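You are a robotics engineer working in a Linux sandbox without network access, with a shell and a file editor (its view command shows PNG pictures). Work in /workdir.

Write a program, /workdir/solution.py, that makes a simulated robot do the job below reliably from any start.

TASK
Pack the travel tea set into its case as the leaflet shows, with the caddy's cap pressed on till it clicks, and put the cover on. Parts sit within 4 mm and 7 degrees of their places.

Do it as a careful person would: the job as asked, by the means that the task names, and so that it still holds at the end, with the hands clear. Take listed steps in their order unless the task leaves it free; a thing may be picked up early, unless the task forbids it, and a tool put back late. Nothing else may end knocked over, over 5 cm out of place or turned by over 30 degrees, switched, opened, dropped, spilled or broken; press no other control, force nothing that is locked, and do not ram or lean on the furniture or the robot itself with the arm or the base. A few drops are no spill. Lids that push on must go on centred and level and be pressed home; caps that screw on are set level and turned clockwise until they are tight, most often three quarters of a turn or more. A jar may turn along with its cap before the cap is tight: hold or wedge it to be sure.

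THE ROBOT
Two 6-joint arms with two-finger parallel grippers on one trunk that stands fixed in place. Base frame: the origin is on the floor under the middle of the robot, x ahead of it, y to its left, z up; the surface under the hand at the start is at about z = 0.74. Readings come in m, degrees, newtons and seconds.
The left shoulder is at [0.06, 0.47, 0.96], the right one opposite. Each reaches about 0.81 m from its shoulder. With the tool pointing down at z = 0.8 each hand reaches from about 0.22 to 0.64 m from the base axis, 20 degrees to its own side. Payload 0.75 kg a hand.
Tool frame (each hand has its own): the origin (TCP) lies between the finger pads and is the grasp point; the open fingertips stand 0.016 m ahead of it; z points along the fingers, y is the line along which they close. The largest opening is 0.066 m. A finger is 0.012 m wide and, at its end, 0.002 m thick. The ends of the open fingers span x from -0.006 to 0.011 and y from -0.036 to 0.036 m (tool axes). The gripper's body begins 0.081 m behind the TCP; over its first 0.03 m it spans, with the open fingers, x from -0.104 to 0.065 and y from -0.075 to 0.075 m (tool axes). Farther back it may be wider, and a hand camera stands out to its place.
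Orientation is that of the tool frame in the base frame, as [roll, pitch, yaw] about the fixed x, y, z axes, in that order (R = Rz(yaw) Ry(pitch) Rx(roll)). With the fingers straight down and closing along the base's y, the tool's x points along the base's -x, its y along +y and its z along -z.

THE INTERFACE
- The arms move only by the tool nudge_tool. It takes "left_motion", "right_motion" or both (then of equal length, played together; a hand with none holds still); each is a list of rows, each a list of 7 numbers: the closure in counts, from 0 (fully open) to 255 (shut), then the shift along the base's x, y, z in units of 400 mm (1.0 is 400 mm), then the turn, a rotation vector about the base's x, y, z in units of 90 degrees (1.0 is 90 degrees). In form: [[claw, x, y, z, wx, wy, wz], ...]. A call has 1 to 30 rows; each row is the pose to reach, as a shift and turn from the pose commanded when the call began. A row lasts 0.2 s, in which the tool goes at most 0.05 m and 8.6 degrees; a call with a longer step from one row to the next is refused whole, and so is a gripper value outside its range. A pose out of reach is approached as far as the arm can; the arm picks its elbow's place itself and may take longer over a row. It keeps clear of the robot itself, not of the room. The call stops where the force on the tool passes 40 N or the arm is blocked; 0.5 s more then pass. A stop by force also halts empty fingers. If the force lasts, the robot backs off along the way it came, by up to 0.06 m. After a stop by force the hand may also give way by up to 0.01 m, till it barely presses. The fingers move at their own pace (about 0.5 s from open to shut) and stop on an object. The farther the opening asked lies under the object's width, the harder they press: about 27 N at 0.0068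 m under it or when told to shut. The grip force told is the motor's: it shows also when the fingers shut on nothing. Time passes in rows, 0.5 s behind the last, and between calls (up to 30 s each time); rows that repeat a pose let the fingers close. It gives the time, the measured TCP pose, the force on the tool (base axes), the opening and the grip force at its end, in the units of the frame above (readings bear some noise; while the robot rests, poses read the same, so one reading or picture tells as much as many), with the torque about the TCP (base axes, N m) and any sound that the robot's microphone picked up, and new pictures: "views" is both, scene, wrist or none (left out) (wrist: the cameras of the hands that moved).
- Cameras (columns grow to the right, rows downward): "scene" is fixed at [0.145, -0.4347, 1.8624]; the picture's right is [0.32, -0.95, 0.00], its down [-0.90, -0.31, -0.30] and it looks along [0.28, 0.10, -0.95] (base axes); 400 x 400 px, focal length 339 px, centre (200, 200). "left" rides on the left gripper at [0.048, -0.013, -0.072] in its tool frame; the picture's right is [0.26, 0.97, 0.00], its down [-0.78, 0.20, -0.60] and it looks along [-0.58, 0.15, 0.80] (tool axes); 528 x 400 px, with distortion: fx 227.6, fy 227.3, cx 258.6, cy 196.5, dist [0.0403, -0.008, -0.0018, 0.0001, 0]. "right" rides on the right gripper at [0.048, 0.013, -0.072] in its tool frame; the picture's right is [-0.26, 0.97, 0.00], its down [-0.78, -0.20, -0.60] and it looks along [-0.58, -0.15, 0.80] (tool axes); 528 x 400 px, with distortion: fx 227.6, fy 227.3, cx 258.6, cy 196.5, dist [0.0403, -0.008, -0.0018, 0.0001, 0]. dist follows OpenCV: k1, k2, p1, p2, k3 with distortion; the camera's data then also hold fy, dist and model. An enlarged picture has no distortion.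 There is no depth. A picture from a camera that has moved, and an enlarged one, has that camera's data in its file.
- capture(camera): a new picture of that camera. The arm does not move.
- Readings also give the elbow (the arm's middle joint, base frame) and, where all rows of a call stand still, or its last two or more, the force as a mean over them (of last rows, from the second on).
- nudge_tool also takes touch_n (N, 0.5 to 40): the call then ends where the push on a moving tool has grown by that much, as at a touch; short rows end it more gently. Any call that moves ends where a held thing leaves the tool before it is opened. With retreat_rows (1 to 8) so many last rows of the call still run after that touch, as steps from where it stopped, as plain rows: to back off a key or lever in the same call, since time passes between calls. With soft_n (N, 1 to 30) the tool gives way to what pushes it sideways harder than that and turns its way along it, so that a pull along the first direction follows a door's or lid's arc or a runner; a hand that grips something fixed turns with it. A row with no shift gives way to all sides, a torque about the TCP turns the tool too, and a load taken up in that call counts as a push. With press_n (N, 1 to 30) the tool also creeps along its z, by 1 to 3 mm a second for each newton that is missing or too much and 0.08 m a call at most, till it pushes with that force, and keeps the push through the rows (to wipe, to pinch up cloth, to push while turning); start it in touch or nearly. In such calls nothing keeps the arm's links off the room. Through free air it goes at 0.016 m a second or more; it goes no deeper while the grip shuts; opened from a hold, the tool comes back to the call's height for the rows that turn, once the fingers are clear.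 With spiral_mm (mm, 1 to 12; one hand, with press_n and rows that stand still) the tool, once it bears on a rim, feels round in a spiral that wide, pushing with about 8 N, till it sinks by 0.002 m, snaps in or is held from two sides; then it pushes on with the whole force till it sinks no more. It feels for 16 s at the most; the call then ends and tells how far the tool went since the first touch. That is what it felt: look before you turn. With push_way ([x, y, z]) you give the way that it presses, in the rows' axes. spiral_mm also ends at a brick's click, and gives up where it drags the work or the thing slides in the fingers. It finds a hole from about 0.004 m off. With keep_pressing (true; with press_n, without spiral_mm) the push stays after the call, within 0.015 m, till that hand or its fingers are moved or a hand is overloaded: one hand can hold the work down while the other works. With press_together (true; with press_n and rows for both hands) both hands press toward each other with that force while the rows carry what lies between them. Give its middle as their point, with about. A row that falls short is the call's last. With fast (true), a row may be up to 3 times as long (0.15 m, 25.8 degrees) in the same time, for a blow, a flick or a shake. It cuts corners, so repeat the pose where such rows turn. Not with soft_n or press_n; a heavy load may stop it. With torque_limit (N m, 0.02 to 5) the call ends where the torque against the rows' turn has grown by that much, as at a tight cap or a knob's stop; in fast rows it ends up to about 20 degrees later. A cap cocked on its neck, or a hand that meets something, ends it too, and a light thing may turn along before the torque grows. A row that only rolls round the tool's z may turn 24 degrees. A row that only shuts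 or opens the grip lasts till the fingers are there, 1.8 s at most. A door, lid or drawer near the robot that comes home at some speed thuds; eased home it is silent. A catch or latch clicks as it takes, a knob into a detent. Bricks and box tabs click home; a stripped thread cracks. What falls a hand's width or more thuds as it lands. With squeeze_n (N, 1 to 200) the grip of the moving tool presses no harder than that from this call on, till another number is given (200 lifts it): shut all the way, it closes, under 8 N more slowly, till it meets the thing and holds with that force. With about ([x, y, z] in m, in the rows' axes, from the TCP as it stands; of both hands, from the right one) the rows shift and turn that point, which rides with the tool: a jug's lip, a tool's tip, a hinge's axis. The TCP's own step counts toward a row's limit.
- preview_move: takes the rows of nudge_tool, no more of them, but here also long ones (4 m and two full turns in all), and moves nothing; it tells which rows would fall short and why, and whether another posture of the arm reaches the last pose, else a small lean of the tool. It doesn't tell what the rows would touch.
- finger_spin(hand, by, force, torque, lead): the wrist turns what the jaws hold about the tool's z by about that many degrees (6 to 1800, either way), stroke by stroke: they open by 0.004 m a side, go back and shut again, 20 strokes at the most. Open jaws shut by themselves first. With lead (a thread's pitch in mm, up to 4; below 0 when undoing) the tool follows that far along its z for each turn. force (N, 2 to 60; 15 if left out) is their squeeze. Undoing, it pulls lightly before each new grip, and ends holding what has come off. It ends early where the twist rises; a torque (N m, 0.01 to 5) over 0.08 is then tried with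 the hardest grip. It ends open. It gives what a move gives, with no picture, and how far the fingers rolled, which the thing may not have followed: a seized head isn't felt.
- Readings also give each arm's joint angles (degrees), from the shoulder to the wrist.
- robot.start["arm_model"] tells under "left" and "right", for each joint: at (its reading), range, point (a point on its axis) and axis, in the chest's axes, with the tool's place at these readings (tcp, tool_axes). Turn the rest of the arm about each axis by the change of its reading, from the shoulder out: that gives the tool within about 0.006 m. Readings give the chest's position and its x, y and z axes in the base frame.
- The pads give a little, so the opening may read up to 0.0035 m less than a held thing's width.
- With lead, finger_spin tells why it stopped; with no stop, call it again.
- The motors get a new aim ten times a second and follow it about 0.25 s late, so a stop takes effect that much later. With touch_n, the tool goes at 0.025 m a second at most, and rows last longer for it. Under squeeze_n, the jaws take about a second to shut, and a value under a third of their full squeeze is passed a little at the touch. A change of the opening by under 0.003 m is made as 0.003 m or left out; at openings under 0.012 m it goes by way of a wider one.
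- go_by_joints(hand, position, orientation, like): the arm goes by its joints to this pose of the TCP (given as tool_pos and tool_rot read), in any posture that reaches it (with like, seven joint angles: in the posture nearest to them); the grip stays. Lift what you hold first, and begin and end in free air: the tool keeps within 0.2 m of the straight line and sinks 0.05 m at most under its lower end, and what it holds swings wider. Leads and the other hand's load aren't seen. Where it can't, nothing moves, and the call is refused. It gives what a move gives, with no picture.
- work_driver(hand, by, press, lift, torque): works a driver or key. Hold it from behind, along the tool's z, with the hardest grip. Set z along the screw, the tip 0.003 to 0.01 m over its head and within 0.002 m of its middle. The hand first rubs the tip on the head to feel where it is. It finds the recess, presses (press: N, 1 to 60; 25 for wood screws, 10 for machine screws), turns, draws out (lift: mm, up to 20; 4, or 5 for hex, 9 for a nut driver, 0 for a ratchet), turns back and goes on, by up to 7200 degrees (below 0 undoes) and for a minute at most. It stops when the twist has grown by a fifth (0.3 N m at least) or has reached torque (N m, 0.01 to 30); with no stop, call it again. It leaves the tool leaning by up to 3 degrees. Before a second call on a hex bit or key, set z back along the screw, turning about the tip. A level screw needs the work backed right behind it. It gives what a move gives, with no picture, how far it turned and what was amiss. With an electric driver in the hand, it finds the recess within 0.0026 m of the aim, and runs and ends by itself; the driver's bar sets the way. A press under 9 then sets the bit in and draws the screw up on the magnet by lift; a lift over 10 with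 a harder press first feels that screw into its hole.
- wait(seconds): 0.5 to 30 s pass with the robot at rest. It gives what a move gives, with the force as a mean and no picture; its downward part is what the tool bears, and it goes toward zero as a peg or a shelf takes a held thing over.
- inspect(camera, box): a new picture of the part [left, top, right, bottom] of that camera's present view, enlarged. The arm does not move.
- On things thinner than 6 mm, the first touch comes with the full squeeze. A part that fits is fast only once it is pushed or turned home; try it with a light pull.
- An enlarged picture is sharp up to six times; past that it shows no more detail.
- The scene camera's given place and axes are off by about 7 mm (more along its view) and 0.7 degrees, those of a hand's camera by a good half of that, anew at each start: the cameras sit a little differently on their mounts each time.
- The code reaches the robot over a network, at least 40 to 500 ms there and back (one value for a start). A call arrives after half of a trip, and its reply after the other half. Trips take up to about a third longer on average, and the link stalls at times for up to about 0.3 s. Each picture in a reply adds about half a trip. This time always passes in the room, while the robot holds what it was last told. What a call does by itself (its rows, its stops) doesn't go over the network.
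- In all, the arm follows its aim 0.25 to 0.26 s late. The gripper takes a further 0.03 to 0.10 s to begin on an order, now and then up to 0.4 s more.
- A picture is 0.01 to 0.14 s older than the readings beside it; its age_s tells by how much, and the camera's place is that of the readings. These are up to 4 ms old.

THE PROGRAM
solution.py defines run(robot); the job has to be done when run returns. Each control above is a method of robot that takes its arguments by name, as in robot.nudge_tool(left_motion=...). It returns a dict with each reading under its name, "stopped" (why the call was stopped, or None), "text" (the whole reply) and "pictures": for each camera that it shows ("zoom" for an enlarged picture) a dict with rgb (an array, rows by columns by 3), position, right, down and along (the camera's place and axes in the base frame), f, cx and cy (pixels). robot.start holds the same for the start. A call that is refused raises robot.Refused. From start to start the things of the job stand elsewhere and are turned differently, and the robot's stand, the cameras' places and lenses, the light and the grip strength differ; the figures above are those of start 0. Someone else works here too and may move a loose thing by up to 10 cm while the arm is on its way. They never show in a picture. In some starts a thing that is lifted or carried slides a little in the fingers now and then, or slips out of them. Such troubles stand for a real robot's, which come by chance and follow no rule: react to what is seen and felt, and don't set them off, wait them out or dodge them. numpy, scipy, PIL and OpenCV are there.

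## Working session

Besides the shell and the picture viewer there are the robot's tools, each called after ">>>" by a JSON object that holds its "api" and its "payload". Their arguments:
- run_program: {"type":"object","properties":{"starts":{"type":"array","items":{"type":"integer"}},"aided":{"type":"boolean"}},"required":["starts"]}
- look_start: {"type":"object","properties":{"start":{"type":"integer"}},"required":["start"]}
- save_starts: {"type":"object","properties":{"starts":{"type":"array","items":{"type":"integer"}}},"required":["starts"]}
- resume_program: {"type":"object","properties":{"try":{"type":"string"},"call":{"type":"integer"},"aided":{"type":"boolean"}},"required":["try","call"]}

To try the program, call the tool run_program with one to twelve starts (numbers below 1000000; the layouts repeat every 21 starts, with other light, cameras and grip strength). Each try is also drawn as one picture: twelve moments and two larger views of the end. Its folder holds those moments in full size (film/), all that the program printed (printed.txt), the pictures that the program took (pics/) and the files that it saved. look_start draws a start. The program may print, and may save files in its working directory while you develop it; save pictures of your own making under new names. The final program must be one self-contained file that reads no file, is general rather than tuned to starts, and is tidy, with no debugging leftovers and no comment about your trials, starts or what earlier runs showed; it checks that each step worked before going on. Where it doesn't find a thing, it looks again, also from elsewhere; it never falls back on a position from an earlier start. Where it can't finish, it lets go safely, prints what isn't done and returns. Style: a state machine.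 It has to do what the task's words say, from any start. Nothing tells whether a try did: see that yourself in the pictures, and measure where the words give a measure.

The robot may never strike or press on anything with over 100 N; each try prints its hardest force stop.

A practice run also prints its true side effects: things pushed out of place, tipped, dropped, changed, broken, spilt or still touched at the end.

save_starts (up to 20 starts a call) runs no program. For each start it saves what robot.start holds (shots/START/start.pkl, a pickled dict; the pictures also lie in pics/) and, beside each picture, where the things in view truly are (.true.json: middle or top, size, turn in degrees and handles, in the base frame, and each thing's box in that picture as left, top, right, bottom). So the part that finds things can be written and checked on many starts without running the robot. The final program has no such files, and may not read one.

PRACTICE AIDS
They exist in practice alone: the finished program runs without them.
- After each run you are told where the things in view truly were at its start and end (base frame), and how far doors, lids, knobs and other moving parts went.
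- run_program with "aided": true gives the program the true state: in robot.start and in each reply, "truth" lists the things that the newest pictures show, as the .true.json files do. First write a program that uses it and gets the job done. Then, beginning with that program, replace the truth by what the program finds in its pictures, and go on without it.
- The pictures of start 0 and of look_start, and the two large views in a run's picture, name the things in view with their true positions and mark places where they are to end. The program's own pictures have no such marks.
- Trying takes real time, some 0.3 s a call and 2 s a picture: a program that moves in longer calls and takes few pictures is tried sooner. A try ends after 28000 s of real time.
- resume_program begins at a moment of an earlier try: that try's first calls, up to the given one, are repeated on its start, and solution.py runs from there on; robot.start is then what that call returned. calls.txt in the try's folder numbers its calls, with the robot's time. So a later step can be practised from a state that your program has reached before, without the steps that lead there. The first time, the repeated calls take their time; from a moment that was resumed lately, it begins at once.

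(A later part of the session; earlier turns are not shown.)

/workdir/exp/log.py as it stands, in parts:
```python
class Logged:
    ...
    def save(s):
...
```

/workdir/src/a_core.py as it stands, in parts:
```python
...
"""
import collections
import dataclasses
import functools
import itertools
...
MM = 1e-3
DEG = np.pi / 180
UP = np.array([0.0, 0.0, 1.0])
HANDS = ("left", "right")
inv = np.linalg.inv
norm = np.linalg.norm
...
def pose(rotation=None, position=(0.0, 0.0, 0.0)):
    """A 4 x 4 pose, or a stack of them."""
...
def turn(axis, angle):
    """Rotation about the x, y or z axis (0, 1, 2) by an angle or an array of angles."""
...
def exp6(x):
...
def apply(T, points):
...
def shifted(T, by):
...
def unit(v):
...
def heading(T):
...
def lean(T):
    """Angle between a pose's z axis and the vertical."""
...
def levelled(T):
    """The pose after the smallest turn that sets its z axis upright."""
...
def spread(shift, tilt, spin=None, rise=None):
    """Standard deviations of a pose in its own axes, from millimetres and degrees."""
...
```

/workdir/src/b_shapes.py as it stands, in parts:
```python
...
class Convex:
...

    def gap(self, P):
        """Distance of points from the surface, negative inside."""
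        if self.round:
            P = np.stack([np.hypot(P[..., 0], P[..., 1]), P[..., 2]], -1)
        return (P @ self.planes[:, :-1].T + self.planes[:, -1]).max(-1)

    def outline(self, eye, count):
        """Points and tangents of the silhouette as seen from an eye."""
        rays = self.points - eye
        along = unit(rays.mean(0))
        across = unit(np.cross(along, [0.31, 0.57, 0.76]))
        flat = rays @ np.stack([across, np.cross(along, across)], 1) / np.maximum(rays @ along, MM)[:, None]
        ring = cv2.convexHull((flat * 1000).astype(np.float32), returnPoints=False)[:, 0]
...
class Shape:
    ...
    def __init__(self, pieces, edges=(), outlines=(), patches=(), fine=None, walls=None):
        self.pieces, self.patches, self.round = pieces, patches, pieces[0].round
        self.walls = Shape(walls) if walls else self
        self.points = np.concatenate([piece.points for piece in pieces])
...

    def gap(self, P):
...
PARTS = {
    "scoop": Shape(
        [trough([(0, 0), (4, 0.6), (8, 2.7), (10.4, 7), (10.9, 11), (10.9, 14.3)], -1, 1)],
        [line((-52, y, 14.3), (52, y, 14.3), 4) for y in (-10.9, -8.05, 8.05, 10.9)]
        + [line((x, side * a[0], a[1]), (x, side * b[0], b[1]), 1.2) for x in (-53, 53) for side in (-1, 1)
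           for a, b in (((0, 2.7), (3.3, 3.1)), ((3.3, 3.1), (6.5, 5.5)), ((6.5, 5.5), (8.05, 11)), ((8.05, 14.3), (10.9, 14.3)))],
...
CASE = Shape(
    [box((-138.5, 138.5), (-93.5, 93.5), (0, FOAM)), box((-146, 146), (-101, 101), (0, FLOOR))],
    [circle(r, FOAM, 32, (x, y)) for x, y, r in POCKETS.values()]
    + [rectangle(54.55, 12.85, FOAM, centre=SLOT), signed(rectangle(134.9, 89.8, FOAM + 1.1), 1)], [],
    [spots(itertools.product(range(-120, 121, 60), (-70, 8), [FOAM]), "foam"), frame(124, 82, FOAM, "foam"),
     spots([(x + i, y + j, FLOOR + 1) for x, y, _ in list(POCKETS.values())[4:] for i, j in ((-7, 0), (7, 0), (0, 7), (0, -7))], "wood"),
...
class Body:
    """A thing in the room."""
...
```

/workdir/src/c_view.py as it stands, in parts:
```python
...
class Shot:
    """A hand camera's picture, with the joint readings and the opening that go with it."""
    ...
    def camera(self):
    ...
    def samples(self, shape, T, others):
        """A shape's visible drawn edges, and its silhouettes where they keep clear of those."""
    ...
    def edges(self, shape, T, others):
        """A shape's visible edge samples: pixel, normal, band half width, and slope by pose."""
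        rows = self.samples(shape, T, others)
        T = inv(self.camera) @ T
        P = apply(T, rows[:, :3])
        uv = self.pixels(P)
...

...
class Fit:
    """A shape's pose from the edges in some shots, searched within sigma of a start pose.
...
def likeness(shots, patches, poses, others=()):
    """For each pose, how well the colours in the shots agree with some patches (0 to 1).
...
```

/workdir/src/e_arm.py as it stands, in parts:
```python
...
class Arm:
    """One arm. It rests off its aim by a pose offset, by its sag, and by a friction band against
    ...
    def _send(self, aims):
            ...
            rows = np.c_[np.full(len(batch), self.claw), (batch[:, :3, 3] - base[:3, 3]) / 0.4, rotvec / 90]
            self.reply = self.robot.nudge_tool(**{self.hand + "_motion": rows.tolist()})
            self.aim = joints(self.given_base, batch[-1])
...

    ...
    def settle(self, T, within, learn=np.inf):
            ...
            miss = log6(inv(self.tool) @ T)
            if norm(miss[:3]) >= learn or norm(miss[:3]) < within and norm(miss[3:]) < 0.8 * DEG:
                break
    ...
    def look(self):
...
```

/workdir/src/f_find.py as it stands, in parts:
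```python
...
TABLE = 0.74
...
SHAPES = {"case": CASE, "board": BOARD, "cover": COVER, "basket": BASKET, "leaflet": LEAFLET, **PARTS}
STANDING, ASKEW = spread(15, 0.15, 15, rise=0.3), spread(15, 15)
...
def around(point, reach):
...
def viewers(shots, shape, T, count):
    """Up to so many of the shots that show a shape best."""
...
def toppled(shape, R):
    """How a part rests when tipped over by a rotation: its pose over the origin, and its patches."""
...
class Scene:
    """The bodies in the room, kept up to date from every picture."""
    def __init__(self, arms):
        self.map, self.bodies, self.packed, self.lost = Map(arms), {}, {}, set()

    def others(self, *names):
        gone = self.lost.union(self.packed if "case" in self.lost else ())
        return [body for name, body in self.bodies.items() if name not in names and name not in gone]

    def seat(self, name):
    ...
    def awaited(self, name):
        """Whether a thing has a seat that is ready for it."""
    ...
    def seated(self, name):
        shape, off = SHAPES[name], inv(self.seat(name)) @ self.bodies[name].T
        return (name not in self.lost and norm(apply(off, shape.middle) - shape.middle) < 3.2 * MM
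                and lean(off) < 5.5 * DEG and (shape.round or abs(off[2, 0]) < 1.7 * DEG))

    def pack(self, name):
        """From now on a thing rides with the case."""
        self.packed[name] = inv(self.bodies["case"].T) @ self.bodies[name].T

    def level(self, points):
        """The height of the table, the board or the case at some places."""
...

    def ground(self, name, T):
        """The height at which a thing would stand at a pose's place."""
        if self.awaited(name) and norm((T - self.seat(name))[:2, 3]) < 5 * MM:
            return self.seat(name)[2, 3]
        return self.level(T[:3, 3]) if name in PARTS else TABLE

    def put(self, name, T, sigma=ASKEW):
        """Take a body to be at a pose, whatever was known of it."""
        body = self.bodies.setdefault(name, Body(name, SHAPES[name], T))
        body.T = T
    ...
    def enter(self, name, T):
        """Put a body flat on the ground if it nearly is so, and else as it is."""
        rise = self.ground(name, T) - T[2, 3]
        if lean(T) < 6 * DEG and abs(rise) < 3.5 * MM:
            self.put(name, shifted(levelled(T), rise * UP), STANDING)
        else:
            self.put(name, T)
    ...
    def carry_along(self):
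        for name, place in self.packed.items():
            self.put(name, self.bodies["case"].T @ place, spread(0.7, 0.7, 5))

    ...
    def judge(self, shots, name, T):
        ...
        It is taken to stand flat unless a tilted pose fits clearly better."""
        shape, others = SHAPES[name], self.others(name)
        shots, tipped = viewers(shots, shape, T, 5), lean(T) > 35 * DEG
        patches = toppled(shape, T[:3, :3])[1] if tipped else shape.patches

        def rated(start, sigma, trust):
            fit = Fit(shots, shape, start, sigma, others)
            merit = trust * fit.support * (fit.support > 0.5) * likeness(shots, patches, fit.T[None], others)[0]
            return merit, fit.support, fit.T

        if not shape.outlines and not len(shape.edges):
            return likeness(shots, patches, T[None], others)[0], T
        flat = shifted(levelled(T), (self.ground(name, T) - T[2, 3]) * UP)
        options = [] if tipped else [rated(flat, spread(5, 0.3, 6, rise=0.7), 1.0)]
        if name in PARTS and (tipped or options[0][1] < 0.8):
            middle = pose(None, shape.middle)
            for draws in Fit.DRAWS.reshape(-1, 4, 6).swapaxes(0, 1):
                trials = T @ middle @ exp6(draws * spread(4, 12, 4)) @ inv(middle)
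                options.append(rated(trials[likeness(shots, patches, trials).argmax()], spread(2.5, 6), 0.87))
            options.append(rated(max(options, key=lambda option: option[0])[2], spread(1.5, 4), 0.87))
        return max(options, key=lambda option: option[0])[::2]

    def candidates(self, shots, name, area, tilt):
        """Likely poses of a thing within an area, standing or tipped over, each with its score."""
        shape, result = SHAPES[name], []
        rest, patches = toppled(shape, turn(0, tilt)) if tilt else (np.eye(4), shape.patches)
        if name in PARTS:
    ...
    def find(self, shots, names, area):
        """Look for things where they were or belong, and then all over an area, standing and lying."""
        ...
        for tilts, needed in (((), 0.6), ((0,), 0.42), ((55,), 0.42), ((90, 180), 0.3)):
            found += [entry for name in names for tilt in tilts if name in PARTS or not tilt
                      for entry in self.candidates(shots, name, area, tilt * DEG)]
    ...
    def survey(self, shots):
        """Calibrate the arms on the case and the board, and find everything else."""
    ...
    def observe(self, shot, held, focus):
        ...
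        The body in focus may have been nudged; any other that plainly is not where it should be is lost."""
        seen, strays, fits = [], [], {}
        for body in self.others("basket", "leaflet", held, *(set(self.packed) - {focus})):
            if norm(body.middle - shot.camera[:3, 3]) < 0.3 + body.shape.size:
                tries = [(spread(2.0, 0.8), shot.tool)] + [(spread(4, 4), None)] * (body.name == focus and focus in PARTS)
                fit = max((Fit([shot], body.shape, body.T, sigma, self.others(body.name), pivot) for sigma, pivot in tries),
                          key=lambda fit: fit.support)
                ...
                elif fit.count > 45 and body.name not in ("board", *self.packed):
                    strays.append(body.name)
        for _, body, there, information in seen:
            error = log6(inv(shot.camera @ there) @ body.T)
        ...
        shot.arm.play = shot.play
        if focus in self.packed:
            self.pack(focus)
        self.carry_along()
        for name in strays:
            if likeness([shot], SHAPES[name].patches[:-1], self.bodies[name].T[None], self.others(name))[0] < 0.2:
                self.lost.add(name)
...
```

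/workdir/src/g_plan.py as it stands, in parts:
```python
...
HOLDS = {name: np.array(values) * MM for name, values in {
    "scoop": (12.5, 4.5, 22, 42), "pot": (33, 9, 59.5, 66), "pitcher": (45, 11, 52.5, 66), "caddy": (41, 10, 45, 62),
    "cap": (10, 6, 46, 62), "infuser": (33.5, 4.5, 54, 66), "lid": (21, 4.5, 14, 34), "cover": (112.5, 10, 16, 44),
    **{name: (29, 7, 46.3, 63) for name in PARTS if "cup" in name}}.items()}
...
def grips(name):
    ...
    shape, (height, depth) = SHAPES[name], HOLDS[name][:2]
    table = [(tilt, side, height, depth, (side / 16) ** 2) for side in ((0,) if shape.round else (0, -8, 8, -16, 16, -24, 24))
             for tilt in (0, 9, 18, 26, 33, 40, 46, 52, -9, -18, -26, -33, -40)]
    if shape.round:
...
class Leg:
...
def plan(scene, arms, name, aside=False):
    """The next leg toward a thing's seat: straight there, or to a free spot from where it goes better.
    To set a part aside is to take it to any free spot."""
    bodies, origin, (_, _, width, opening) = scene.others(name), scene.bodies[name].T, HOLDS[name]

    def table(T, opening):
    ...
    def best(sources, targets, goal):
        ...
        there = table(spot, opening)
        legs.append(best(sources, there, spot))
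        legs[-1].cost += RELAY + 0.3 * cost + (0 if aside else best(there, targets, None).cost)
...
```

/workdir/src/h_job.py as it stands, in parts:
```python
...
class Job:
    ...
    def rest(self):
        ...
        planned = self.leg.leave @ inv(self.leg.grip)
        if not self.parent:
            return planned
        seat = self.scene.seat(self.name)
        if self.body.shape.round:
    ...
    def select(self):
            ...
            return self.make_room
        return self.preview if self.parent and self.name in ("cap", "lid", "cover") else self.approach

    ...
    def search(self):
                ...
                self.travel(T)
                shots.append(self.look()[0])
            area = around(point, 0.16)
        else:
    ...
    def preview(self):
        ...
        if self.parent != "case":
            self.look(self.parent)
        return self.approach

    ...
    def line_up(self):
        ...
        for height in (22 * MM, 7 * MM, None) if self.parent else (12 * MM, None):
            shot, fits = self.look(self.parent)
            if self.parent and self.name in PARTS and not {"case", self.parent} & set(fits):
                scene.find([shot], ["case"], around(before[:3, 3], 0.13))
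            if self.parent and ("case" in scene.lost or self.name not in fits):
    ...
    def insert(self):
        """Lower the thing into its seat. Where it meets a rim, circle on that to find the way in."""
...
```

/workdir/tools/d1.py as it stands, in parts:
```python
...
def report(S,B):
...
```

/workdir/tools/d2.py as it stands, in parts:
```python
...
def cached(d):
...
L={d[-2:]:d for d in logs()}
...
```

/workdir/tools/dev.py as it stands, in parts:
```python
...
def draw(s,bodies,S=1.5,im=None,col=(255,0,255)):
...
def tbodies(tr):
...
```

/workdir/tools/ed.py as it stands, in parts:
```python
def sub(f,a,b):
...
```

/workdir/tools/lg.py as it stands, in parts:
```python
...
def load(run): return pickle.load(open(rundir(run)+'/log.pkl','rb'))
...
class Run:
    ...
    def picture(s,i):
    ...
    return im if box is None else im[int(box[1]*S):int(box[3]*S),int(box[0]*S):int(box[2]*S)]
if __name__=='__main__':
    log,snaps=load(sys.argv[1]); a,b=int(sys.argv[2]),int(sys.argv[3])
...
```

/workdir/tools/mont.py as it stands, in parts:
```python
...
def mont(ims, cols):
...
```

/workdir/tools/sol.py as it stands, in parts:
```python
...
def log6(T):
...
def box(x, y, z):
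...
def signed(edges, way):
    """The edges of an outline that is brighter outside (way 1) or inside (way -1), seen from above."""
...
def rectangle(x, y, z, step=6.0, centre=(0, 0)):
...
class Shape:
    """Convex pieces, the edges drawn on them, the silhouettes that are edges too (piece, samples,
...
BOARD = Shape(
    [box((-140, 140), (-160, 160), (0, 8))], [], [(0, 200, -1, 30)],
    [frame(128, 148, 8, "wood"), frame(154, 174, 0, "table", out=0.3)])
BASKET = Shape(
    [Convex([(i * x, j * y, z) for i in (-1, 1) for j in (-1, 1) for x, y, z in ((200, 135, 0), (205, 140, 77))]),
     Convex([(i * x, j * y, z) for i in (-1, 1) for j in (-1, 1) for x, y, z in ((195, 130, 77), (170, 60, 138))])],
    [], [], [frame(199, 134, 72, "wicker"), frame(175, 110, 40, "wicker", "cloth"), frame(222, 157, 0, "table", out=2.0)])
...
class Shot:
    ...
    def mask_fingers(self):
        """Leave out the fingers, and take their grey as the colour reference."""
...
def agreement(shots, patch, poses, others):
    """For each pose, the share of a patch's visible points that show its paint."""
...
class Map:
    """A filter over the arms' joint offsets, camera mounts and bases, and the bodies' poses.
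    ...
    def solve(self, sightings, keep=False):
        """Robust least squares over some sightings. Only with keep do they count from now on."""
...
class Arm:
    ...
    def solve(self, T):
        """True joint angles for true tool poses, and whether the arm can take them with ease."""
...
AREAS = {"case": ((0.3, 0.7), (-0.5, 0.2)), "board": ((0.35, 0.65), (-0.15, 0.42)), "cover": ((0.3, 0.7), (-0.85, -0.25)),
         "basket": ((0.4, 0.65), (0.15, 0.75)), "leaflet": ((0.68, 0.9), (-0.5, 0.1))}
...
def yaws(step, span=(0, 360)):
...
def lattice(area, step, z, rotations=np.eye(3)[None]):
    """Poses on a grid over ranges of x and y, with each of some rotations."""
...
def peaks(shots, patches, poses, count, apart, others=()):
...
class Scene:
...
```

```bash
cd /workdir && python - <<'EOF'
import sys; sys.path.insert(0,'tools')
from ed import sub
f='src/b_shapes.py'
sub(f,'''        self.pieces, self.patches, self.round = pieces, patches, pieces[0].round
''','''        self.pieces, self.patches, self.round, self.contents = pieces, patches, pieces[0].round, []
''')
sub(f,'''    def gap(self, P):
        return self.shape.gap(apply(inv(self.T), P))
''','''    def gap(self, P):
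        return self.shape.gap(apply(inv(self.T), P))


def filled(places):
    """The case with parts at places in it: their edges count as its own, their colours stand for its pockets'."""
    shape = copy.copy(CASE)
    shape.contents = [Body(name, PARTS[name], T) for name, T in places.items() if name in PARTS]
    tops = [(apply(body.T, points), normals, paints) for body in shape.contents[:5] for points, normals, paints in body.shape.patches[:1]]
    shape.patches = CASE.patches[:2] + tops + CASE.patches[3:]
    return shape
''')
sub('src/a_core.py',"import collections\n","import collections\nimport copy\n")
f='src/c_view.py'
sub(f,'''        rows = self.samples(shape, T, others)
        T = inv(self.camera) @ T
''','''        inside = [Body(body.name, body.shape, T @ body.T) for body in shape.contents]
        rows = self.samples(shape, T, [*others, *inside])
        for body, placed in zip(shape.contents, inside):
            own = self.samples(body.shape, placed.T, [*others, Body("", shape, T), *(set(inside) - {placed})])
            rows = np.r_[rows, np.c_[apply(body.T, own[:, :3]), own[:, 3:6] @ body.T[:3, :3].T, own[:, 6]]]
        T = inv(self.camera) @ T
''')
f='src/f_find.py'
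sub(f,'''        self.map, self.bodies, self.packed, self.lost = Map(arms), {}, {}, set()

    def others(self, *names):
        gone = self.lost.union(self.packed if "case" in self.lost else ())
        return [body for name, body in self.bodies.items() if name not in names and name not in gone]
''','''        self.map, self.shapes, self.bodies, self.packed = Map(arms), dict(SHAPES), {}, {}
        self.lost, self.strays = set(), set()

    def others(self, *names):
        """The bodies whose places are known, but for those named. With the case goes what is in it."""
        gone = self.lost.union(names)
        gone.update(self.packed if "case" in gone else ())
        return [body for name, body in self.bodies.items() if name not in gone]
''')
sub(f,'''        shape, off = SHAPES[name], inv(self.seat(name)) @ self.bodies[name].T
        return (name not in self.lost and norm(apply(off, shape.middle) - shape.middle) < 3.2 * MM
                and lean(off) < 5.5 * DEG and (shape.round or abs(off[2, 0]) < 1.7 * DEG))

    def pack(self, name):
        """From now on a thing rides with the case."""
        self.packed[name] = inv(self.bodies["case"].T) @ self.bodies[name].T
''','''        """Whether a thing is down in its seat. It cannot sit too deep, however it may look."""
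        shape, off = SHAPES[name], inv(self.seat(name)) @ self.bodies[name].T
        miss = apply(off, shape.middle) - shape.middle
        return (name not in self.lost and norm(miss[:2]) < 3.8 * MM and miss[2] < 3.2 * MM
                and lean(off) < 6 * DEG and (shape.round or abs(off[2, 0]) < 1.7 * DEG))

    def pack(self, name):
        """From now on a thing rides with the case, upright and within the play of its seat."""
        body, seat = self.bodies[name], self.seat(name)
        miss = (apply(body.T, body.shape.height * UP) - seat[:3, 3]) * [1, 1, 0]
        T = pose(levelled(body.T)[:3, :3], seat[:3, 3] + unit(miss) * min(norm(miss), 1.4 * MM))
        self.packed[name] = inv(levelled(self.bodies["case"].T)) @ T
        self.shapes["case"] = self.bodies["case"].shape = filled(self.packed)
        self.carry_along()
''')
sub(f,"body = self.bodies.setdefault(name, Body(name, SHAPES[name], T))","body = self.bodies.setdefault(name, Body(name, self.shapes[name], T))")
sub(f,"self.put(name, self.bodies[\"case\"].T @ place, spread(0.7, 0.7, 5))","self.put(name, self.bodies[\"case\"].T @ place, spread(1.0, 0.3, 5, rise=0.5))")
sub(f,'''        shape, others = SHAPES[name], self.others(name)
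        shots, tipped = viewers(shots, shape, T, 5), lean(T) > 35 * DEG
        patches = toppled(shape, T[:3, :3])[1] if tipped else shape.patches

        def rated(start, sigma, trust):
            fit = Fit(shots, shape, start, sigma, others)
            merit = trust * fit.support * (fit.support > 0.5) * likeness(shots, patches, fit.T[None], others)[0]
            return merit, fit.support, fit.T

        if not shape.outlines and not len(shape.edges):
            return likeness(shots, patches, T[None], others)[0], T
        flat = shifted(levelled(T), (self.ground(name, T) - T[2, 3]) * UP)
        options = [] if tipped else [rated(flat, spread(5, 0.3, 6, rise=0.7), 1.0)]
        if name in PARTS and (tipped or options[0][1] < 0.8):
            middle = pose(None, shape.middle)
            for draws in Fit.DRAWS.reshape(-1, 4, 6).swapaxes(0, 1):
                trials = T @ middle @ exp6(draws * spread(4, 12, 4)) @ inv(middle)
                options.append(rated(trials[likeness(shots, patches, trials).argmax()], spread(2.5, 6), 0.87))
            options.append(rated(max(options, key=lambda option: option[0])[2], spread(1.5, 4), 0.87))
        return max(options, key=lambda option: option[0])[::2]
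''','''        shape, others = self.shapes[name], self.others(name)
        shots, tipped = viewers(shots, shape, T, 5), shape.round and lean(T) > 35 * DEG
        patches = toppled(shape, T[:3, :3])[1] if tipped else shape.patches

        def rated(start, sigma, trust, patches=patches):
            fit = Fit(shots, shape, start, sigma, others)
            merit = trust * fit.support * (fit.support > 0.5) * likeness(shots, patches, fit.T[None], others)[0]
            return merit, fit.support, fit.T

        if not shape.outlines and not len(shape.edges):
            return likeness(shots, patches, T[None], others)[0], T
        place = apply(T, shape.middle) * [1, 1, 0]
        place[2] = self.ground(name, pose(None, place))
        options = [] if tipped else [rated(pose(turn(2, heading(T)), place), spread(5, 0.3, 6, rise=0.7), 1.0)]
        if name == "scoop" and options[0][1] < 0.85:
            for roll in (0, -20, 20, -42, 42, 180):
                rest, rolled = toppled(shape, turn(2, heading(T)) @ turn(0, roll * DEG))
                options.append(rated(shifted(rest, place), spread(3, 3, 5, rise=2), 0.9 - abs(roll) / 1500, rolled))
        elif shape.round and (tipped or options[0][1] < 0.8):
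            middle = pose(None, shape.middle)
            for draws in Fit.DRAWS.reshape(-1, 4, 6).swapaxes(0, 1):
                trials = T @ middle @ exp6(draws * spread(4, 12, 4)) @ inv(middle)
                options.append(rated(trials[likeness(shots, patches, trials).argmax()], spread(2.5, 6), 0.87))
            options.append(rated(max(options, key=lambda option: option[0])[2], spread(1.5, 4), 0.87))
        return max(options, key=lambda option: option[0])[::2]
''')
sub(f,"        shape, result = SHAPES[name], []\n","        shape, result = self.shapes[name], []\n")
sub(f,"for name in names for tilt in tilts if name in PARTS or not tilt","for name in names for tilt in tilts if SHAPES[name].round or not tilt")
sub(f,'''        seen, strays, fits = [], [], {}
        for body in self.others("basket", "leaflet", held, *(set(self.packed) - {focus})):
            if norm(body.middle - shot.camera[:3, 3]) < 0.3 + body.shape.size:
                tries = [(spread(2.0, 0.8), shot.tool)] + [(spread(4, 4), None)] * (body.name == focus and focus in PARTS)
''','''        seen, fits, self.strays = [], {}, set()
        for body in self.others("basket", "leaflet", held, *(set(self.packed) - {focus})):
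            if norm(body.middle - shot.camera[:3, 3]) < 0.3 + body.shape.size:
                loose = body.name == focus and focus in PARTS and focus not in self.packed
                tries = [(spread(2.0, 0.8), shot.tool)] + [(spread(4, 4), None)] * loose
''')
sub(f,"                    strays.append(body.name)\n","                    self.strays.add(body.name)\n")
sub(f,'''        if focus in self.packed:
            self.pack(focus)
        self.carry_along()
        for name in strays:
            if likeness([shot], SHAPES[name].patches[:-1], self.bodies[name].T[None], self.others(name))[0] < 0.2:''',
'''        if focus in self.packed and focus in fits:
            self.pack(focus)
        self.carry_along()
        for name in self.strays:
            if likeness([shot], self.shapes[name].patches[:-1], self.bodies[name].T[None], self.others(name))[0] < 0.2:''')
f='src/e_arm.py'
sub(f,'''            if norm(miss[:3]) >= learn or norm(miss[:3]) < within and norm(miss[3:]) < 0.8 * DEG:''',
'''            if norm(miss[:3]) >= learn or norm(miss[:3] * [1, 1, 0.5]) < within and norm(miss[3:]) < 0.8 * DEG:''')
f='src/g_plan.py'
sub(f,'''    table = [(tilt, side, height, depth, (side / 16) ** 2) for side in ((0,) if shape.round else (0, -8, 8, -16, 16, -24, 24))
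             for tilt in (0, 9, 18, 26, 33, 40, 46, 52, -9, -18, -26, -33, -40)]''',
'''    table = [(tilt, side, height, depth, abs(side) / 8) for side in (range(-48, 49, 8) if name == "scoop" else [0])
             for tilt in (0, 9, 18, 26, 33, 40, 46, 52, -9, -18, -26, -33, -40)]''')
sub(f,'''    To set a part aside is to take it to any free spot."""
    bodies, origin, (_, _, width, opening) = scene.others(name), scene.bodies[name].T, HOLDS[name]
''','''    To set a part aside is to take it to any free spot. A scoop that lies rolled over against
    something is laid down there as it is, and rights itself."""
    bodies, origin, (_, _, width, opening) = scene.others(name), scene.bodies[name].T, HOLDS[name]
    rolled = name == "scoop" and 25 * DEG < lean(origin) < 70 * DEG
    rest = toppled(SHAPES[name], turn(0, np.arcsin(origin[2, 1])))[0] if rolled else np.eye(4)
''')
sub(f,"legs.append(best(sources, there, spot))","legs.append(best(sources, table(spot @ rest, opening) if rolled else there, spot @ rest))")
f='src/h_job.py'
sub(f,'''        return self.preview if self.parent and self.name in ("cap", "lid", "cover") else self.approach''','''        return self.preview if self.parent in PARTS or self.name == "cover" else self.approach''')
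sub(f,'''            shot, fits = self.look(self.parent)
            if self.parent and self.name in PARTS and not {"case", self.parent} & set(fits):
                scene.find([shot], ["case"], around(before[:3, 3], 0.13))''','''            shot, fits = self.look("case" if self.parent else None)
            if self.parent and "case" in scene.strays:
                scene.find([shot], ["case"], around(before[:3, 3], 0.13))''')
sub(f,'''                self.look(self.parent)
                if self.gap() <''','''                self.look()
                if self.gap() <''')
sub(f,'''        if not self.parent:
            self.scene.enter(self.name, self.body.T)
''','''        if not self.parent:
            self.scene.enter(self.name, self.scene.flat(self.name, self.body.T) if self.name == "scoop" else self.body.T)
''')
f='src/f_find.py'
sub(f,'''    def ground(self, name, T):
        """The height at which a thing would stand at a pose's place."""
        if self.awaited(name) and norm((T - self.seat(name))[:2, 3]) < 5 * MM:
            return self.seat(name)[2, 3]
        return self.level(T[:3, 3]) if name in PARTS else TABLE
''','''    def flat(self, name, T):
        """The pose in which a thing would stand upright at a pose's place."""
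        place = apply(T, SHAPES[name].middle)
        place[2] = self.level(place) if name in PARTS else TABLE
        if self.awaited(name) and norm(place[:2] - self.seat(name)[:2, 3]) < 5 * MM:
            place[2] = self.seat(name)[2, 3]
        return pose(levelled(T)[:3, :3] if SHAPES[name].round else turn(2, heading(T)), place)
''')
sub(f,'''        rise = self.ground(name, T) - T[2, 3]
        if lean(T) < 6 * DEG and abs(rise) < 3.5 * MM:
            self.put(name, shifted(levelled(T), rise * UP), STANDING)
''','''        flat = self.flat(name, T)
        if lean(T) < 6 * DEG and abs(flat[2, 3] - T[2, 3]) < 3.5 * MM:
            self.put(name, flat, STANDING)
''')
sub(f,'''        place = apply(T, shape.middle) * [1, 1, 0]
        place[2] = self.ground(name, pose(None, place))
        options = [] if tipped else [rated(pose(turn(2, heading(T)), place), spread(5, 0.3, 6, rise=0.7), 1.0)]
''','''        flat = self.flat(name, T)
        options = [] if tipped else [rated(flat, spread(5, 0.3, 6, rise=0.7), 1.0)]
''')
sub(f,'''                rest, rolled = toppled(shape, turn(2, heading(T)) @ turn(0, roll * DEG))
                options.append(rated(shifted(rest, place), spread(3, 3, 5, rise=2), 0.9 - abs(roll) / 1500, rolled))''',
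'''                rest, rolled = toppled(shape, turn(0, roll * DEG))
                options.append(rated(flat @ rest, spread(3, 3, 5, rise=2), 0.9 - abs(roll) / 1500, rolled))''')
EOF
grep -n "ground(" src/*.py; cd tools; cat > q3.py <<'EOF'
from d1 import *
from lg import Run
def rsurvey(run):
    R=Run(run)
    class Rb: start=R.log[0]['out']
    arms={h:Arm(Rb,h) for h in HANDS}; shots=[]; tr={}
    for i,e in enumerate(R.log):
        if e['tag'] not in('survey',''): break
        for t in e['out'].get('truth') or []: tr.setdefault((t['name'],tuple(np.round(t['centre'],2))),t)
        if e['name']=='nudge_tool':
            for a in arms.values(): a.reply=e['out']
        if e['name']=='capture':
            p=R.picture(i); shots.append(Shot(arms[e['args']['camera']],p)); shots[-1].rgb=p['rgb']
    return arms,shots,list(tr.values())
def one(run):
    arms,shots,tr=rsurvey(run); B=tbodies(tr); t0=time.time(); S=Scene(list(arms.values())); S.survey(shots)
    return run+' %.0fs '%(time.time()-t0)+report(S,B)+' LOST %s'%S.lost
if __name__=='__main__':
    for o in Pool(2).imap(one,sys.argv[1:]): print(o,flush=True)
EOF
python q3.py 019_start0 019_start16
```

```text
019_start0 142s off[-3.  9. -0.]  cas100/4 boa100/1 cov100/7 bas100/105(y-89) lea100/22 sco100/2 gre100/1 blu100/1 whi100/3 bla100/0 pot:MISSING pitcher:MISSING cad100/1 cap100/1 inf100/1 lid100/2(t0+4) LOST {'pot', 'pitcher'}
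019_start16 50s off[ 4. -1. -0.]  cas100/2 boa100/1 cov100/3 bas100/33 lea100/3 sco100/2(t42+4) gre100/1 blu100/1 whi100/2 bla100/1 pot100/2 pit100/2 cad100/1 cap100/1 inf100/1 lid100/1 LOST set()
```

```bash
cd /workdir/tools && cat > q4.py <<'EOF'
from q3 import *
arms,shots,tr=rsurvey(sys.argv[1]); B=tbodies(tr); S=Scene(list(arms.values()))
S.find_cameras(shots); S.map.solve(S.find_landmark(shots,"case",np.pi)+S.find_landmark(shots,"board",np.pi/2))
for sigma in (spread(6,1.5),spread(3,1.0)): S.map.solve(S.sightings(shots,sigma,list(S.bodies)))
pickle.dump(({h:(a.offset,a.mount,a.base) for h,a in arms.items()},[s.play for s in shots],{n:b.T for n,b in S.bodies.items()}),open('../out/q4.pkl','wb'))
for sc,T in peaks(shots,BASKET.patches,lattice(AREAS['basket'],.02,TABLE,yaws(10)),4,.06,S.others()): print('%.2f'%sc,T[:3,3],heading(T)/DEG,[agreement(shots,p,T[None],S.others()).round(2) for p in BASKET.patches])
T=B['basket'].T; print('true',T[:3,3],heading(T)/DEG,likeness(shots,BASKET.patches,T[None],S.others()),[agreement(shots,p,T[None],S.others()).round(2) for p in BASKET.patches])
save('../out/m1.png',mont([draw(shots[i],[B['basket']],1.2) for i in (0,1,2,3)],2))
EOF
python q4.py 019_start0
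```

```text
0.73 [0.48 0.32 0.74] -178.0901950101546 [array([0.7]), array([0.91]), array([0.6])]
0.69 [0.42 0.37 0.74] 90.72777912776624 [array([0.59]), array([0.9]), array([0.62])]
0.68 [0.4  0.31 0.74] -173.2893631675033 [array([0.59]), array([0.91]), array([0.58])]
0.56 [0.65 0.33 0.74] -174.587278265565 [array([0.57]), array([0.93]), array([0.32])]
true [0.5  0.3  0.74] 0.0 [0.57] [array([0.43]), array([0.89]), array([0.48])]
```

View /workdir/out/m1.png

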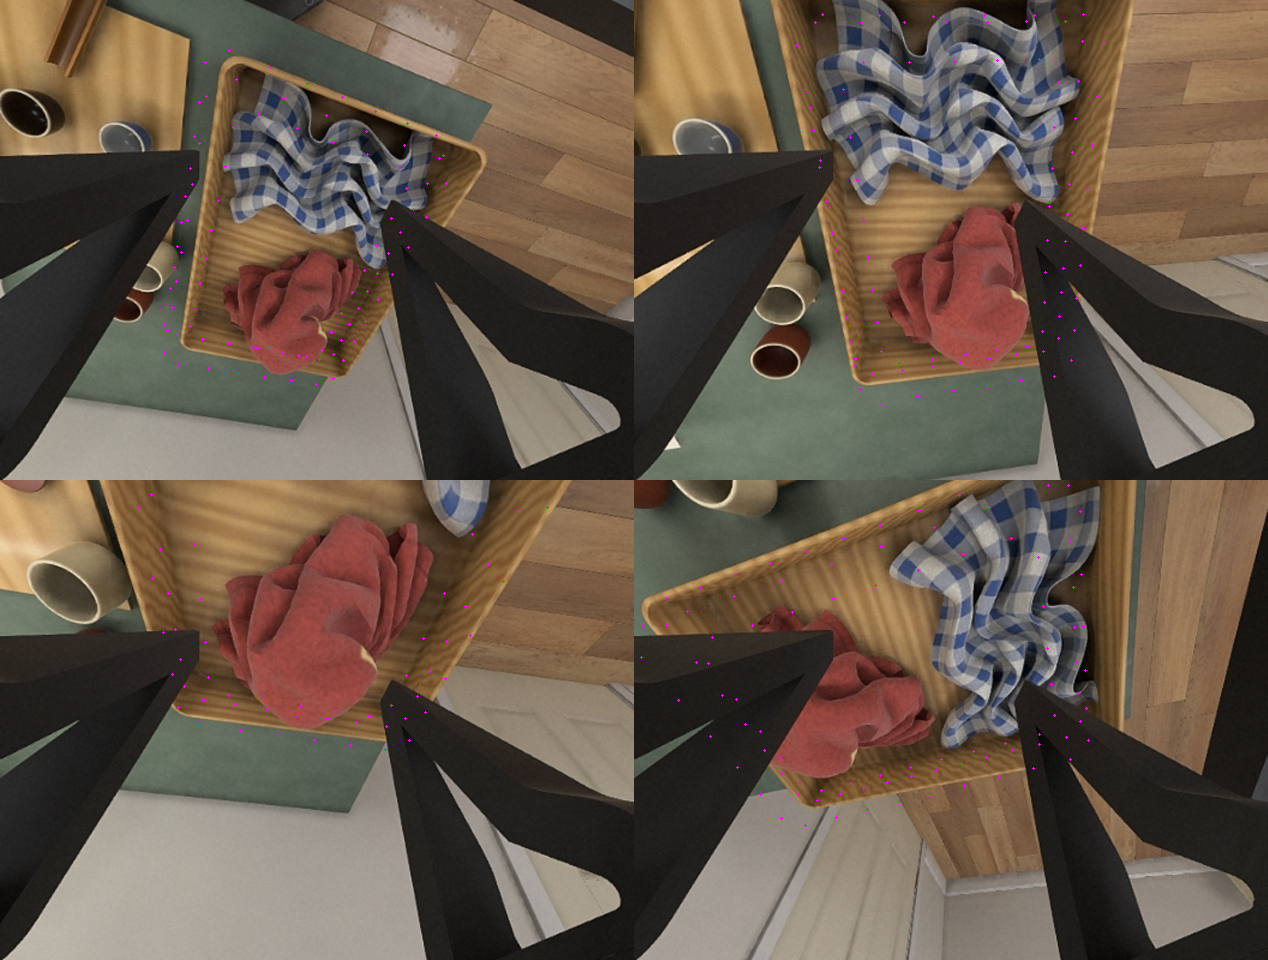

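```bash
cd /workdir/tools && cat > q5.py <<'EOF'
from d2 import *
from q3 import rsurvey
sets=[]
arms,shots,tr=rsurvey('019_start0'); B=tbodies(tr); A,P,T=pickle.load(open('../out/q4.pkl','rb')); S=Scene(list(arms.values()))
for h in HANDS: arms[h].offset,arms[h].mount,arms[h].base=A[h]
for s,p in zip(shots,P): s.play=p; s.mask_fingers()
sets.append((shots,B,(T['board']-B['board'].T)[:3,3]))
for k in ('21','22','24','28','37'):
    S,shots,B=cached(L[k])
    if 'basket' in B: sets.append((shots,B,(S.bodies['board'].T-B['board'].T)[:3,3]))
def rim(x,y,z,r): 
    e=rectangle(x,y,z,8); e=e[(np.abs(e[:,0])<(x-15)*MM)|(np.abs(e[:,1])<(y-15)*MM)]; e[:,6]=r*MM; return e
for name,edges in [('outer',[rim(205,140,75,0)]),('o2',[rim(204,139,72,0)]),('both',[rim(205,140,73,0),rim(197,132,73,0)]),('ridge',[rim(201,136,73,4)]),('r2',[rim(200,135,72,3)]),('r3',[rim(202,137,72,3)])]:
    sh=Shape(BASKET.pieces[:1],edges,[],BASKET.patches,walls=[box((-1,1),(-1,1),(0,1))]); sh.fine=sh.edges; o=name
    for shots,B,off in sets:
        T=shifted(B['basket'].T,off); v=viewers(shots,sh,T,5); f=Fit(v,sh,T,spread(8,.3,3,rise=.7)); g=Fit(v,sh,shifted(T,[.05,.06,0])@pose(turn(2,1.57)),spread(8,.3,3,rise=.7))
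        o+='  %.2f/%.2f %s'%(f.support,g.support,((f.T-T)[:3,3]/MM).round(0))
    print(o)
EOF
python q5.py
```

```text
outer  0.42/0.41 [-5. -1. -2.]  0.79/0.49 [ 5.  2. -1.]  0.82/0.66 [ 1. -0. -0.]  0.84/0.62 [ 4.  1. -1.]  0.83/0.55 [ 1.  3. -1.]  0.85/0.63 [-0.  2. -0.]
o2  0.45/0.40 [-6. -3. -0.]  0.80/0.53 [7. 1. 1.]  0.90/0.59 [5. 0. 0.]  0.83/0.58 [2. 5. 0.]  0.86/0.58 [5. 5. 0.]  0.86/0.65 [3. 1. 1.]
both  0.39/0.37 [-5. -4. -1.]  0.59/0.42 [5. 2. 1.]  0.63/0.51 [2. 2. 1.]  0.59/0.49 [ 4. -1.  2.]  0.63/0.50 [ 1. -2.  1.]  0.57/0.47 [ 0. -1.  1.]
ridge  0.17/0.16 [-15. -14.   0.]  0.51/0.30 [4. 1. 2.]  0.54/0.45 [ 1. -0.  1.]  0.54/0.37 [-2.  0.  1.]  0.44/0.36 [-0. -4.  1.]  0.59/0.48 [-1.  1.  1.]
r2  0.15/0.21 [-12. -17.  -1.]  0.43/0.31 [ 2. -0.  1.]  0.58/0.49 [-1. -1.  2.]  0.54/0.44 [-4. -1.  0.]  0.47/0.43 [ 1. -2.  1.]  0.54/0.51 [-3. -1.  0.]
r3  0.22/0.18 [-6. -2. -0.]  0.60/0.31 [4. 2. 3.]  0.70/0.49 [1. 1. 2.]  0.69/0.45 [-1.  1.  3.]  0.52/0.33 [ 1. -0.  1.]  0.70/0.51 [-1.  2.  2.]
```

```bash
cd /workdir/tools && cat >> q5.py <<'EOF'
shots,B,off=sets[0]; sh=Shape(BASKET.pieces[:1],[rim(204.5,139.5,73,0)],[],BASKET.patches,walls=[box((-1,1),(-1,1),(0,1))]); print(off)
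for T in (pose(turn(2,2*DEG),[.48,.32,.74]),shifted(B['basket'].T,off)):
    for sg in (spread(8,.3,3,rise=.7),spread(15,.3,4,rise=.7)):
        v=viewers(shots,sh,T,5); f=Fit(v,sh,T,sg); print(f.support,f.T[:3,3].round(3).tolist(),heading(f.T)/DEG,[round(Fit([s],sh,f.T,spread(1,.3)).support,2) for s in v])
arm=shots[0].arm; print(arm.offset/DEG,log6(inv(arm.given_base)@arm.base)*1e3,log6(inv(arm.given_mount)@arm.mount)*1e3)
save('../out/m1.png',mont([draw(shots[i],[Body('b',sh,f.T)],1.2) for i in (0,1,2,3)],2))
EOF
python q5.py | tail -6
```

```text
[-0.01  0.02  0.  ]
0.4442206922536002 [0.483, 0.319, 0.739] 1.620028599459333 [0.57, 0.37, 0.36, 0.53, 0.67]
0.4251488754960083 [0.469, 0.319, 0.74] 1.675274962305799 [0.47, 0.49, 0.35, 0.49, 0.56]
0.4443169199114867 [0.483, 0.319, 0.739] 1.6178951557640706 [0.57, 0.39, 0.36, 0.54, 0.69]
0.4442541488307912 [0.483, 0.319, 0.739] 1.6055774708315704 [0.57, 0.4, 0.36, 0.56, 0.67]
[-0.73 -1.77  0.81  0.1   0.8  -4.5 ] [  3.45  -8.74  -5.99 -11.85  -2.72  -0.36] [ 2.2   2.13  3.88 17.68 24.01  4.58]
```

```bash
cd /workdir/tools && cat > q4.py <<'EOF'
from q3 import *
arms,shots,tr=rsurvey(sys.argv[1]); B=tbodies(tr); S=Scene(list(arms.values()))
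def rep(tag,seen=()):
    print(tag,' '.join('%d%s%.0f'%(shots.index(s),b.name[:2],norm(log6(inv(s.camera@T)@b.T)[:3])/MM) for s,b,T,I in seen if b.name in('case','board')))
    for arm in arms.values(): print('   ',arm.offset/DEG,log6(inv(arm.given_base)@arm.base)/[MM,MM,MM,DEG,DEG,DEG],log6(inv(arm.given_mount)@arm.mount)/[MM,MM,MM,DEG,DEG,DEG])
S.find_cameras(shots); rep('cam'); seen=S.find_landmark(shots,"case",np.pi)+S.find_landmark(shots,"board",np.pi/2); S.map.solve(seen); rep('land',seen)
for sigma in (spread(6,1.5),spread(3,1.0),spread(3,1.0)): seen=S.sightings(shots,sigma,list(S.bodies)); S.map.solve(seen); rep('s',seen)
save('../out/m1.png',mont([draw(shots[i],list(S.bodies.values()),.9) for i in range(7)],3))
EOF
python q4.py 019_start0
```

```text
cam 
    [0. 0. 0. 0. 0. 0.] [0. 0. 0. 0. 0. 0.] [ 4.55  0.87  4.09 -0.05 -0.15 -0.07]
    [0. 0. 0. 0. 0. 0.] [0. 0. 0. 0. 0. 0.] [-1.47  0.21  1.34 -0.1  -0.08 -0.24]
land 11ca0 10ca0 8ca1 14ca1 9ca1 7ca0 12ca2 14bo2 6bo15 13bo0 12bo1 5bo6 11bo1 10bo0 1bo3
    [-1.92 -1.1  -0.93  1.4   3.11 -5.77] [ 3.22 -9.69 -1.22 -0.33 -0.04 -0.05] [4.24 1.91 4.01 0.71 0.14 0.1 ]
    [ 0.79 -0.02 -0.05  2.62 -0.03 -0.92] [-0.59  7.05  1.43  0.24  0.18  0.02] [-1.29  0.26  1.34 -0.05 -0.19 -0.25]
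s 11ca0 10ca0 8ca1 14ca1 9ca1 6ca16 12ca2 7ca0 13ca2 11bo1 14bo2 10bo0 13bo1 12bo1 5bo2 6bo19 1bo3 0bo8 4bo8 3bo7 9bo2 2bo3
    [-0.96 -2.06  1.23 -0.44  1.08 -5.25] [ 3.89 -7.02 -6.7  -0.53 -0.38 -0.03] [2.41 1.98 3.95 0.91 1.21 0.21]
    [ 0.98 -0.06 -0.09  2.62  0.08 -0.95] [-0.95  4.53  1.31  0.28  0.24  0.03] [-1.28  0.25  1.34 -0.06 -0.19 -0.25]
s 11ca0 10ca0 8ca1 14ca1 9ca0 6ca6 12ca2 7ca0 13ca1 11bo1 14bo2 10bo0 13bo1 12bo1 5bo2 6bo12 1bo2 0bo5 4bo4 3bo2 9bo0
    [-0.73 -1.77  0.81  0.1   0.8  -4.5 ] [ 3.45 -8.74 -5.99 -0.68 -0.16 -0.02] [2.2  2.13 3.88 1.01 1.38 0.26]
    [ 0.5  -0.04  0.    2.61 -0.06 -0.91] [-1.06  6.36  1.38  0.3   0.18  0.01] [-1.32  0.32  1.34 -0.02 -0.18 -0.26]
s 11ca0 10ca0 8ca1 14ca1 9ca0 12ca2 6ca7 7ca0 13ca1 11bo0 14bo1 10bo0 13bo1 12bo1 5bo3 6bo2 1bo2 0bo6 4bo3 3bo2 9bo0 2bo1
    [-0.97 -1.86  0.83 -0.28  1.55 -5.19] [ 4.19 -7.5  -3.97 -0.52 -0.35 -0.03] [2.14 2.13 3.86 0.99 1.4  0.26]
    [ 1.12 -0.03 -0.04  2.61 -0.01 -0.92] [-1.07  4.92  1.6   0.29  0.21  0.03] [-1.3   0.31  1.34 -0.03 -0.19 -0.26]
```

View /workdir/out/m1.png

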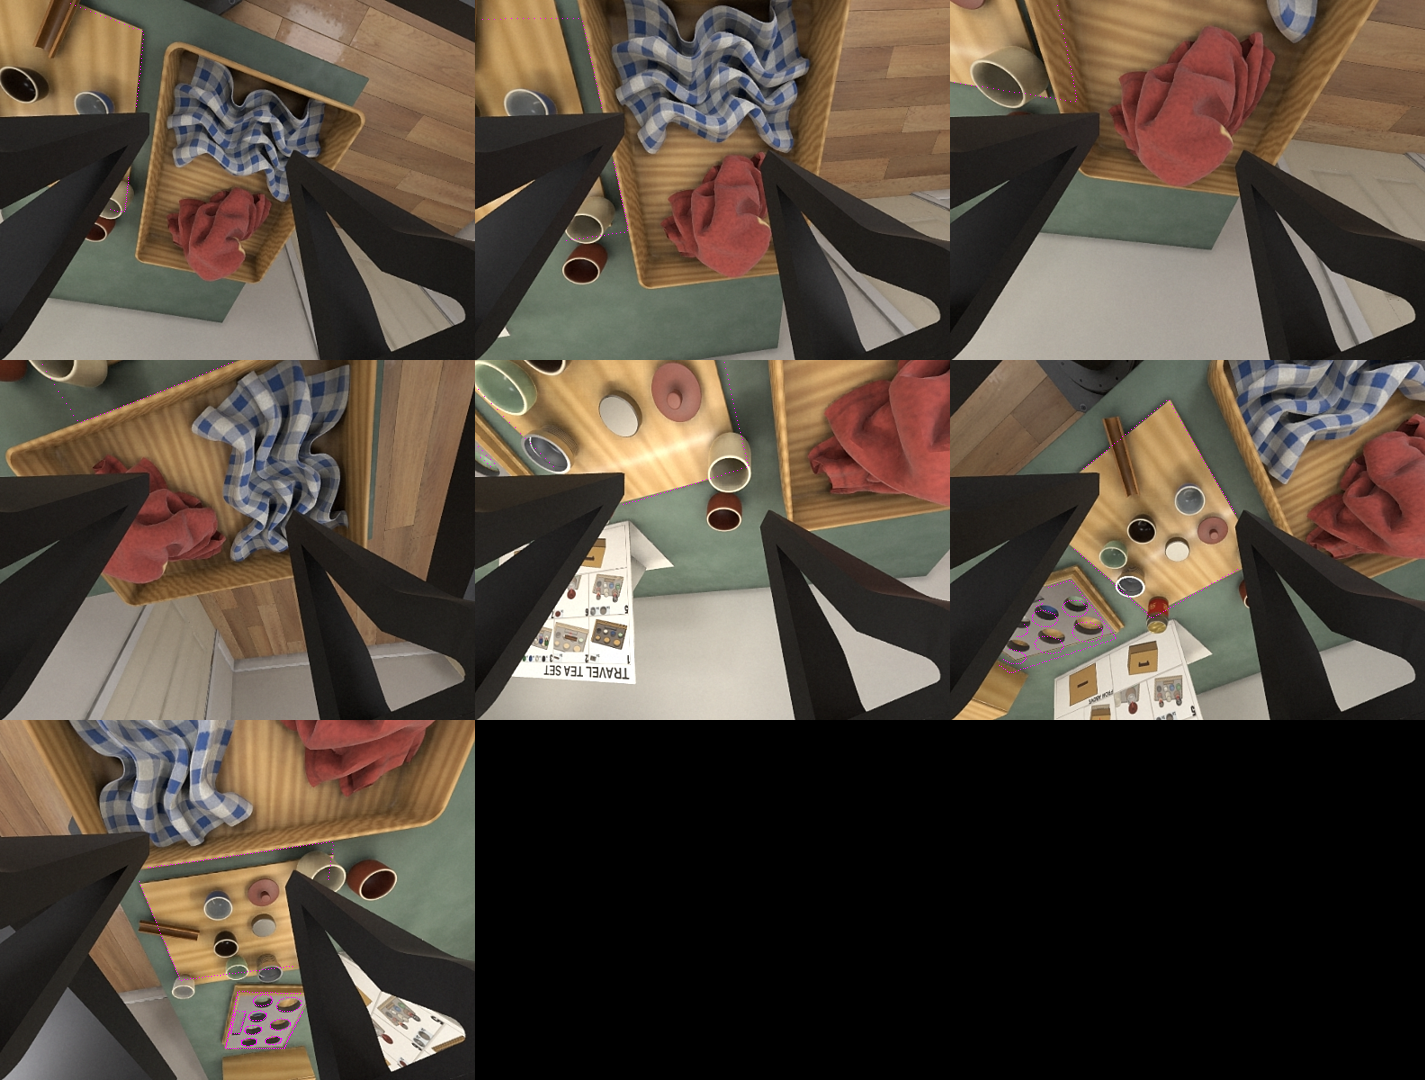

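```bash
cd /workdir/tools && cat > q5.py <<'EOF'
from d2 import *
sets=[]
for k in ('22','24','28','37','25','30'):
    S,shots,B=cached(L[k]); sets.append((shots,S))
def test(name,mk,params):
    for p in params:
        sh=mk(*p); sup=[];dz=[]
        for shots,S in sets:
            if name not in S.bodies: continue
            b=S.bodies[name]; v=viewers(shots,sh,b.T,8); oth=S.others(name); f=Fit(v,sh,b.T,spread(8 if name=='basket' else 2,.05,2,rise=.1),oth); sup.append(f.support)
            for s in v:
                g=Fit([s],sh,f.T,spread(3,1),oth)
                if g.count>60 and g.support>.6: dz.append((g.T-f.T)[2,3]/MM)
        print(name,p,np.round(sup,2),'dz %.2f sd %.2f n%d'%(np.median(dz),np.std(dz),len(dz)),flush=True)
def rim(x,y,z,c): 
    e=signed(rectangle(x,y,z,7),-1); return e[(np.abs(e[:,0])<(x-c)*MM)|(np.abs(e[:,1])<(y-c)*MM)]
def board(x,y,z):
    s=Shape(BOARD.pieces,[rim(x,y,z,3)],[],BOARD.patches); return s
test('board',lambda:BOARD,[()])
test('board',board,[(140,160,8),(139.3,159.3,8),(138.7,158.7,8),(139.3,159.3,7.3)])
test('basket',lambda x,y,z:Shape(BASKET.pieces[:1],[rim(x,y,z,20)],[],BASKET.patches,walls=[box((-1,1),(-1,1),(0,1))]),[(205,140,75),(204,139,73),(204,139,71),(203,138,74),(205,140,71)])
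EOF
python q5.py
```

```text
board () [0.93 0.9  0.89 0.85 0.87 0.88] dz -0.37 sd 0.61 n41
board (140, 160, 8) [0.91 0.9  0.92 0.86 0.92 0.9 ] dz -0.23 sd 0.37 n37
board (139.3, 159.3, 8) [0.84 0.82 0.86 0.77 0.84 0.81] dz 1.00 sd 0.80 n37
board (138.7, 158.7, 8) [0.67 0.71 0.68 0.68 0.7  0.66] dz 2.20 sd 1.25 n37
board (139.3, 159.3, 7.3) [0.78 0.79 0.79 0.76 0.8  0.76] dz 1.65 sd 0.87 n37
basket (205, 140, 75) [0.76 0.75 0.71 0.73 0.79 0.81] dz 0.12 sd 1.22 n21
basket (204, 139, 73) [0.75 0.68 0.69 0.64 0.8  0.72] dz 3.37 sd 1.69 n21
basket (204, 139, 71) [0.68 0.61 0.77 0.66 0.74 0.62] dz 5.08 sd 1.84 n21
basket (203, 138, 74) [0.67 0.69 0.78 0.73 0.77 0.69] dz 3.64 sd 1.94 n21
basket (205, 140, 71) [0.72 0.63 0.67 0.67 0.76 0.65] dz 3.67 sd 1.46 n21
```

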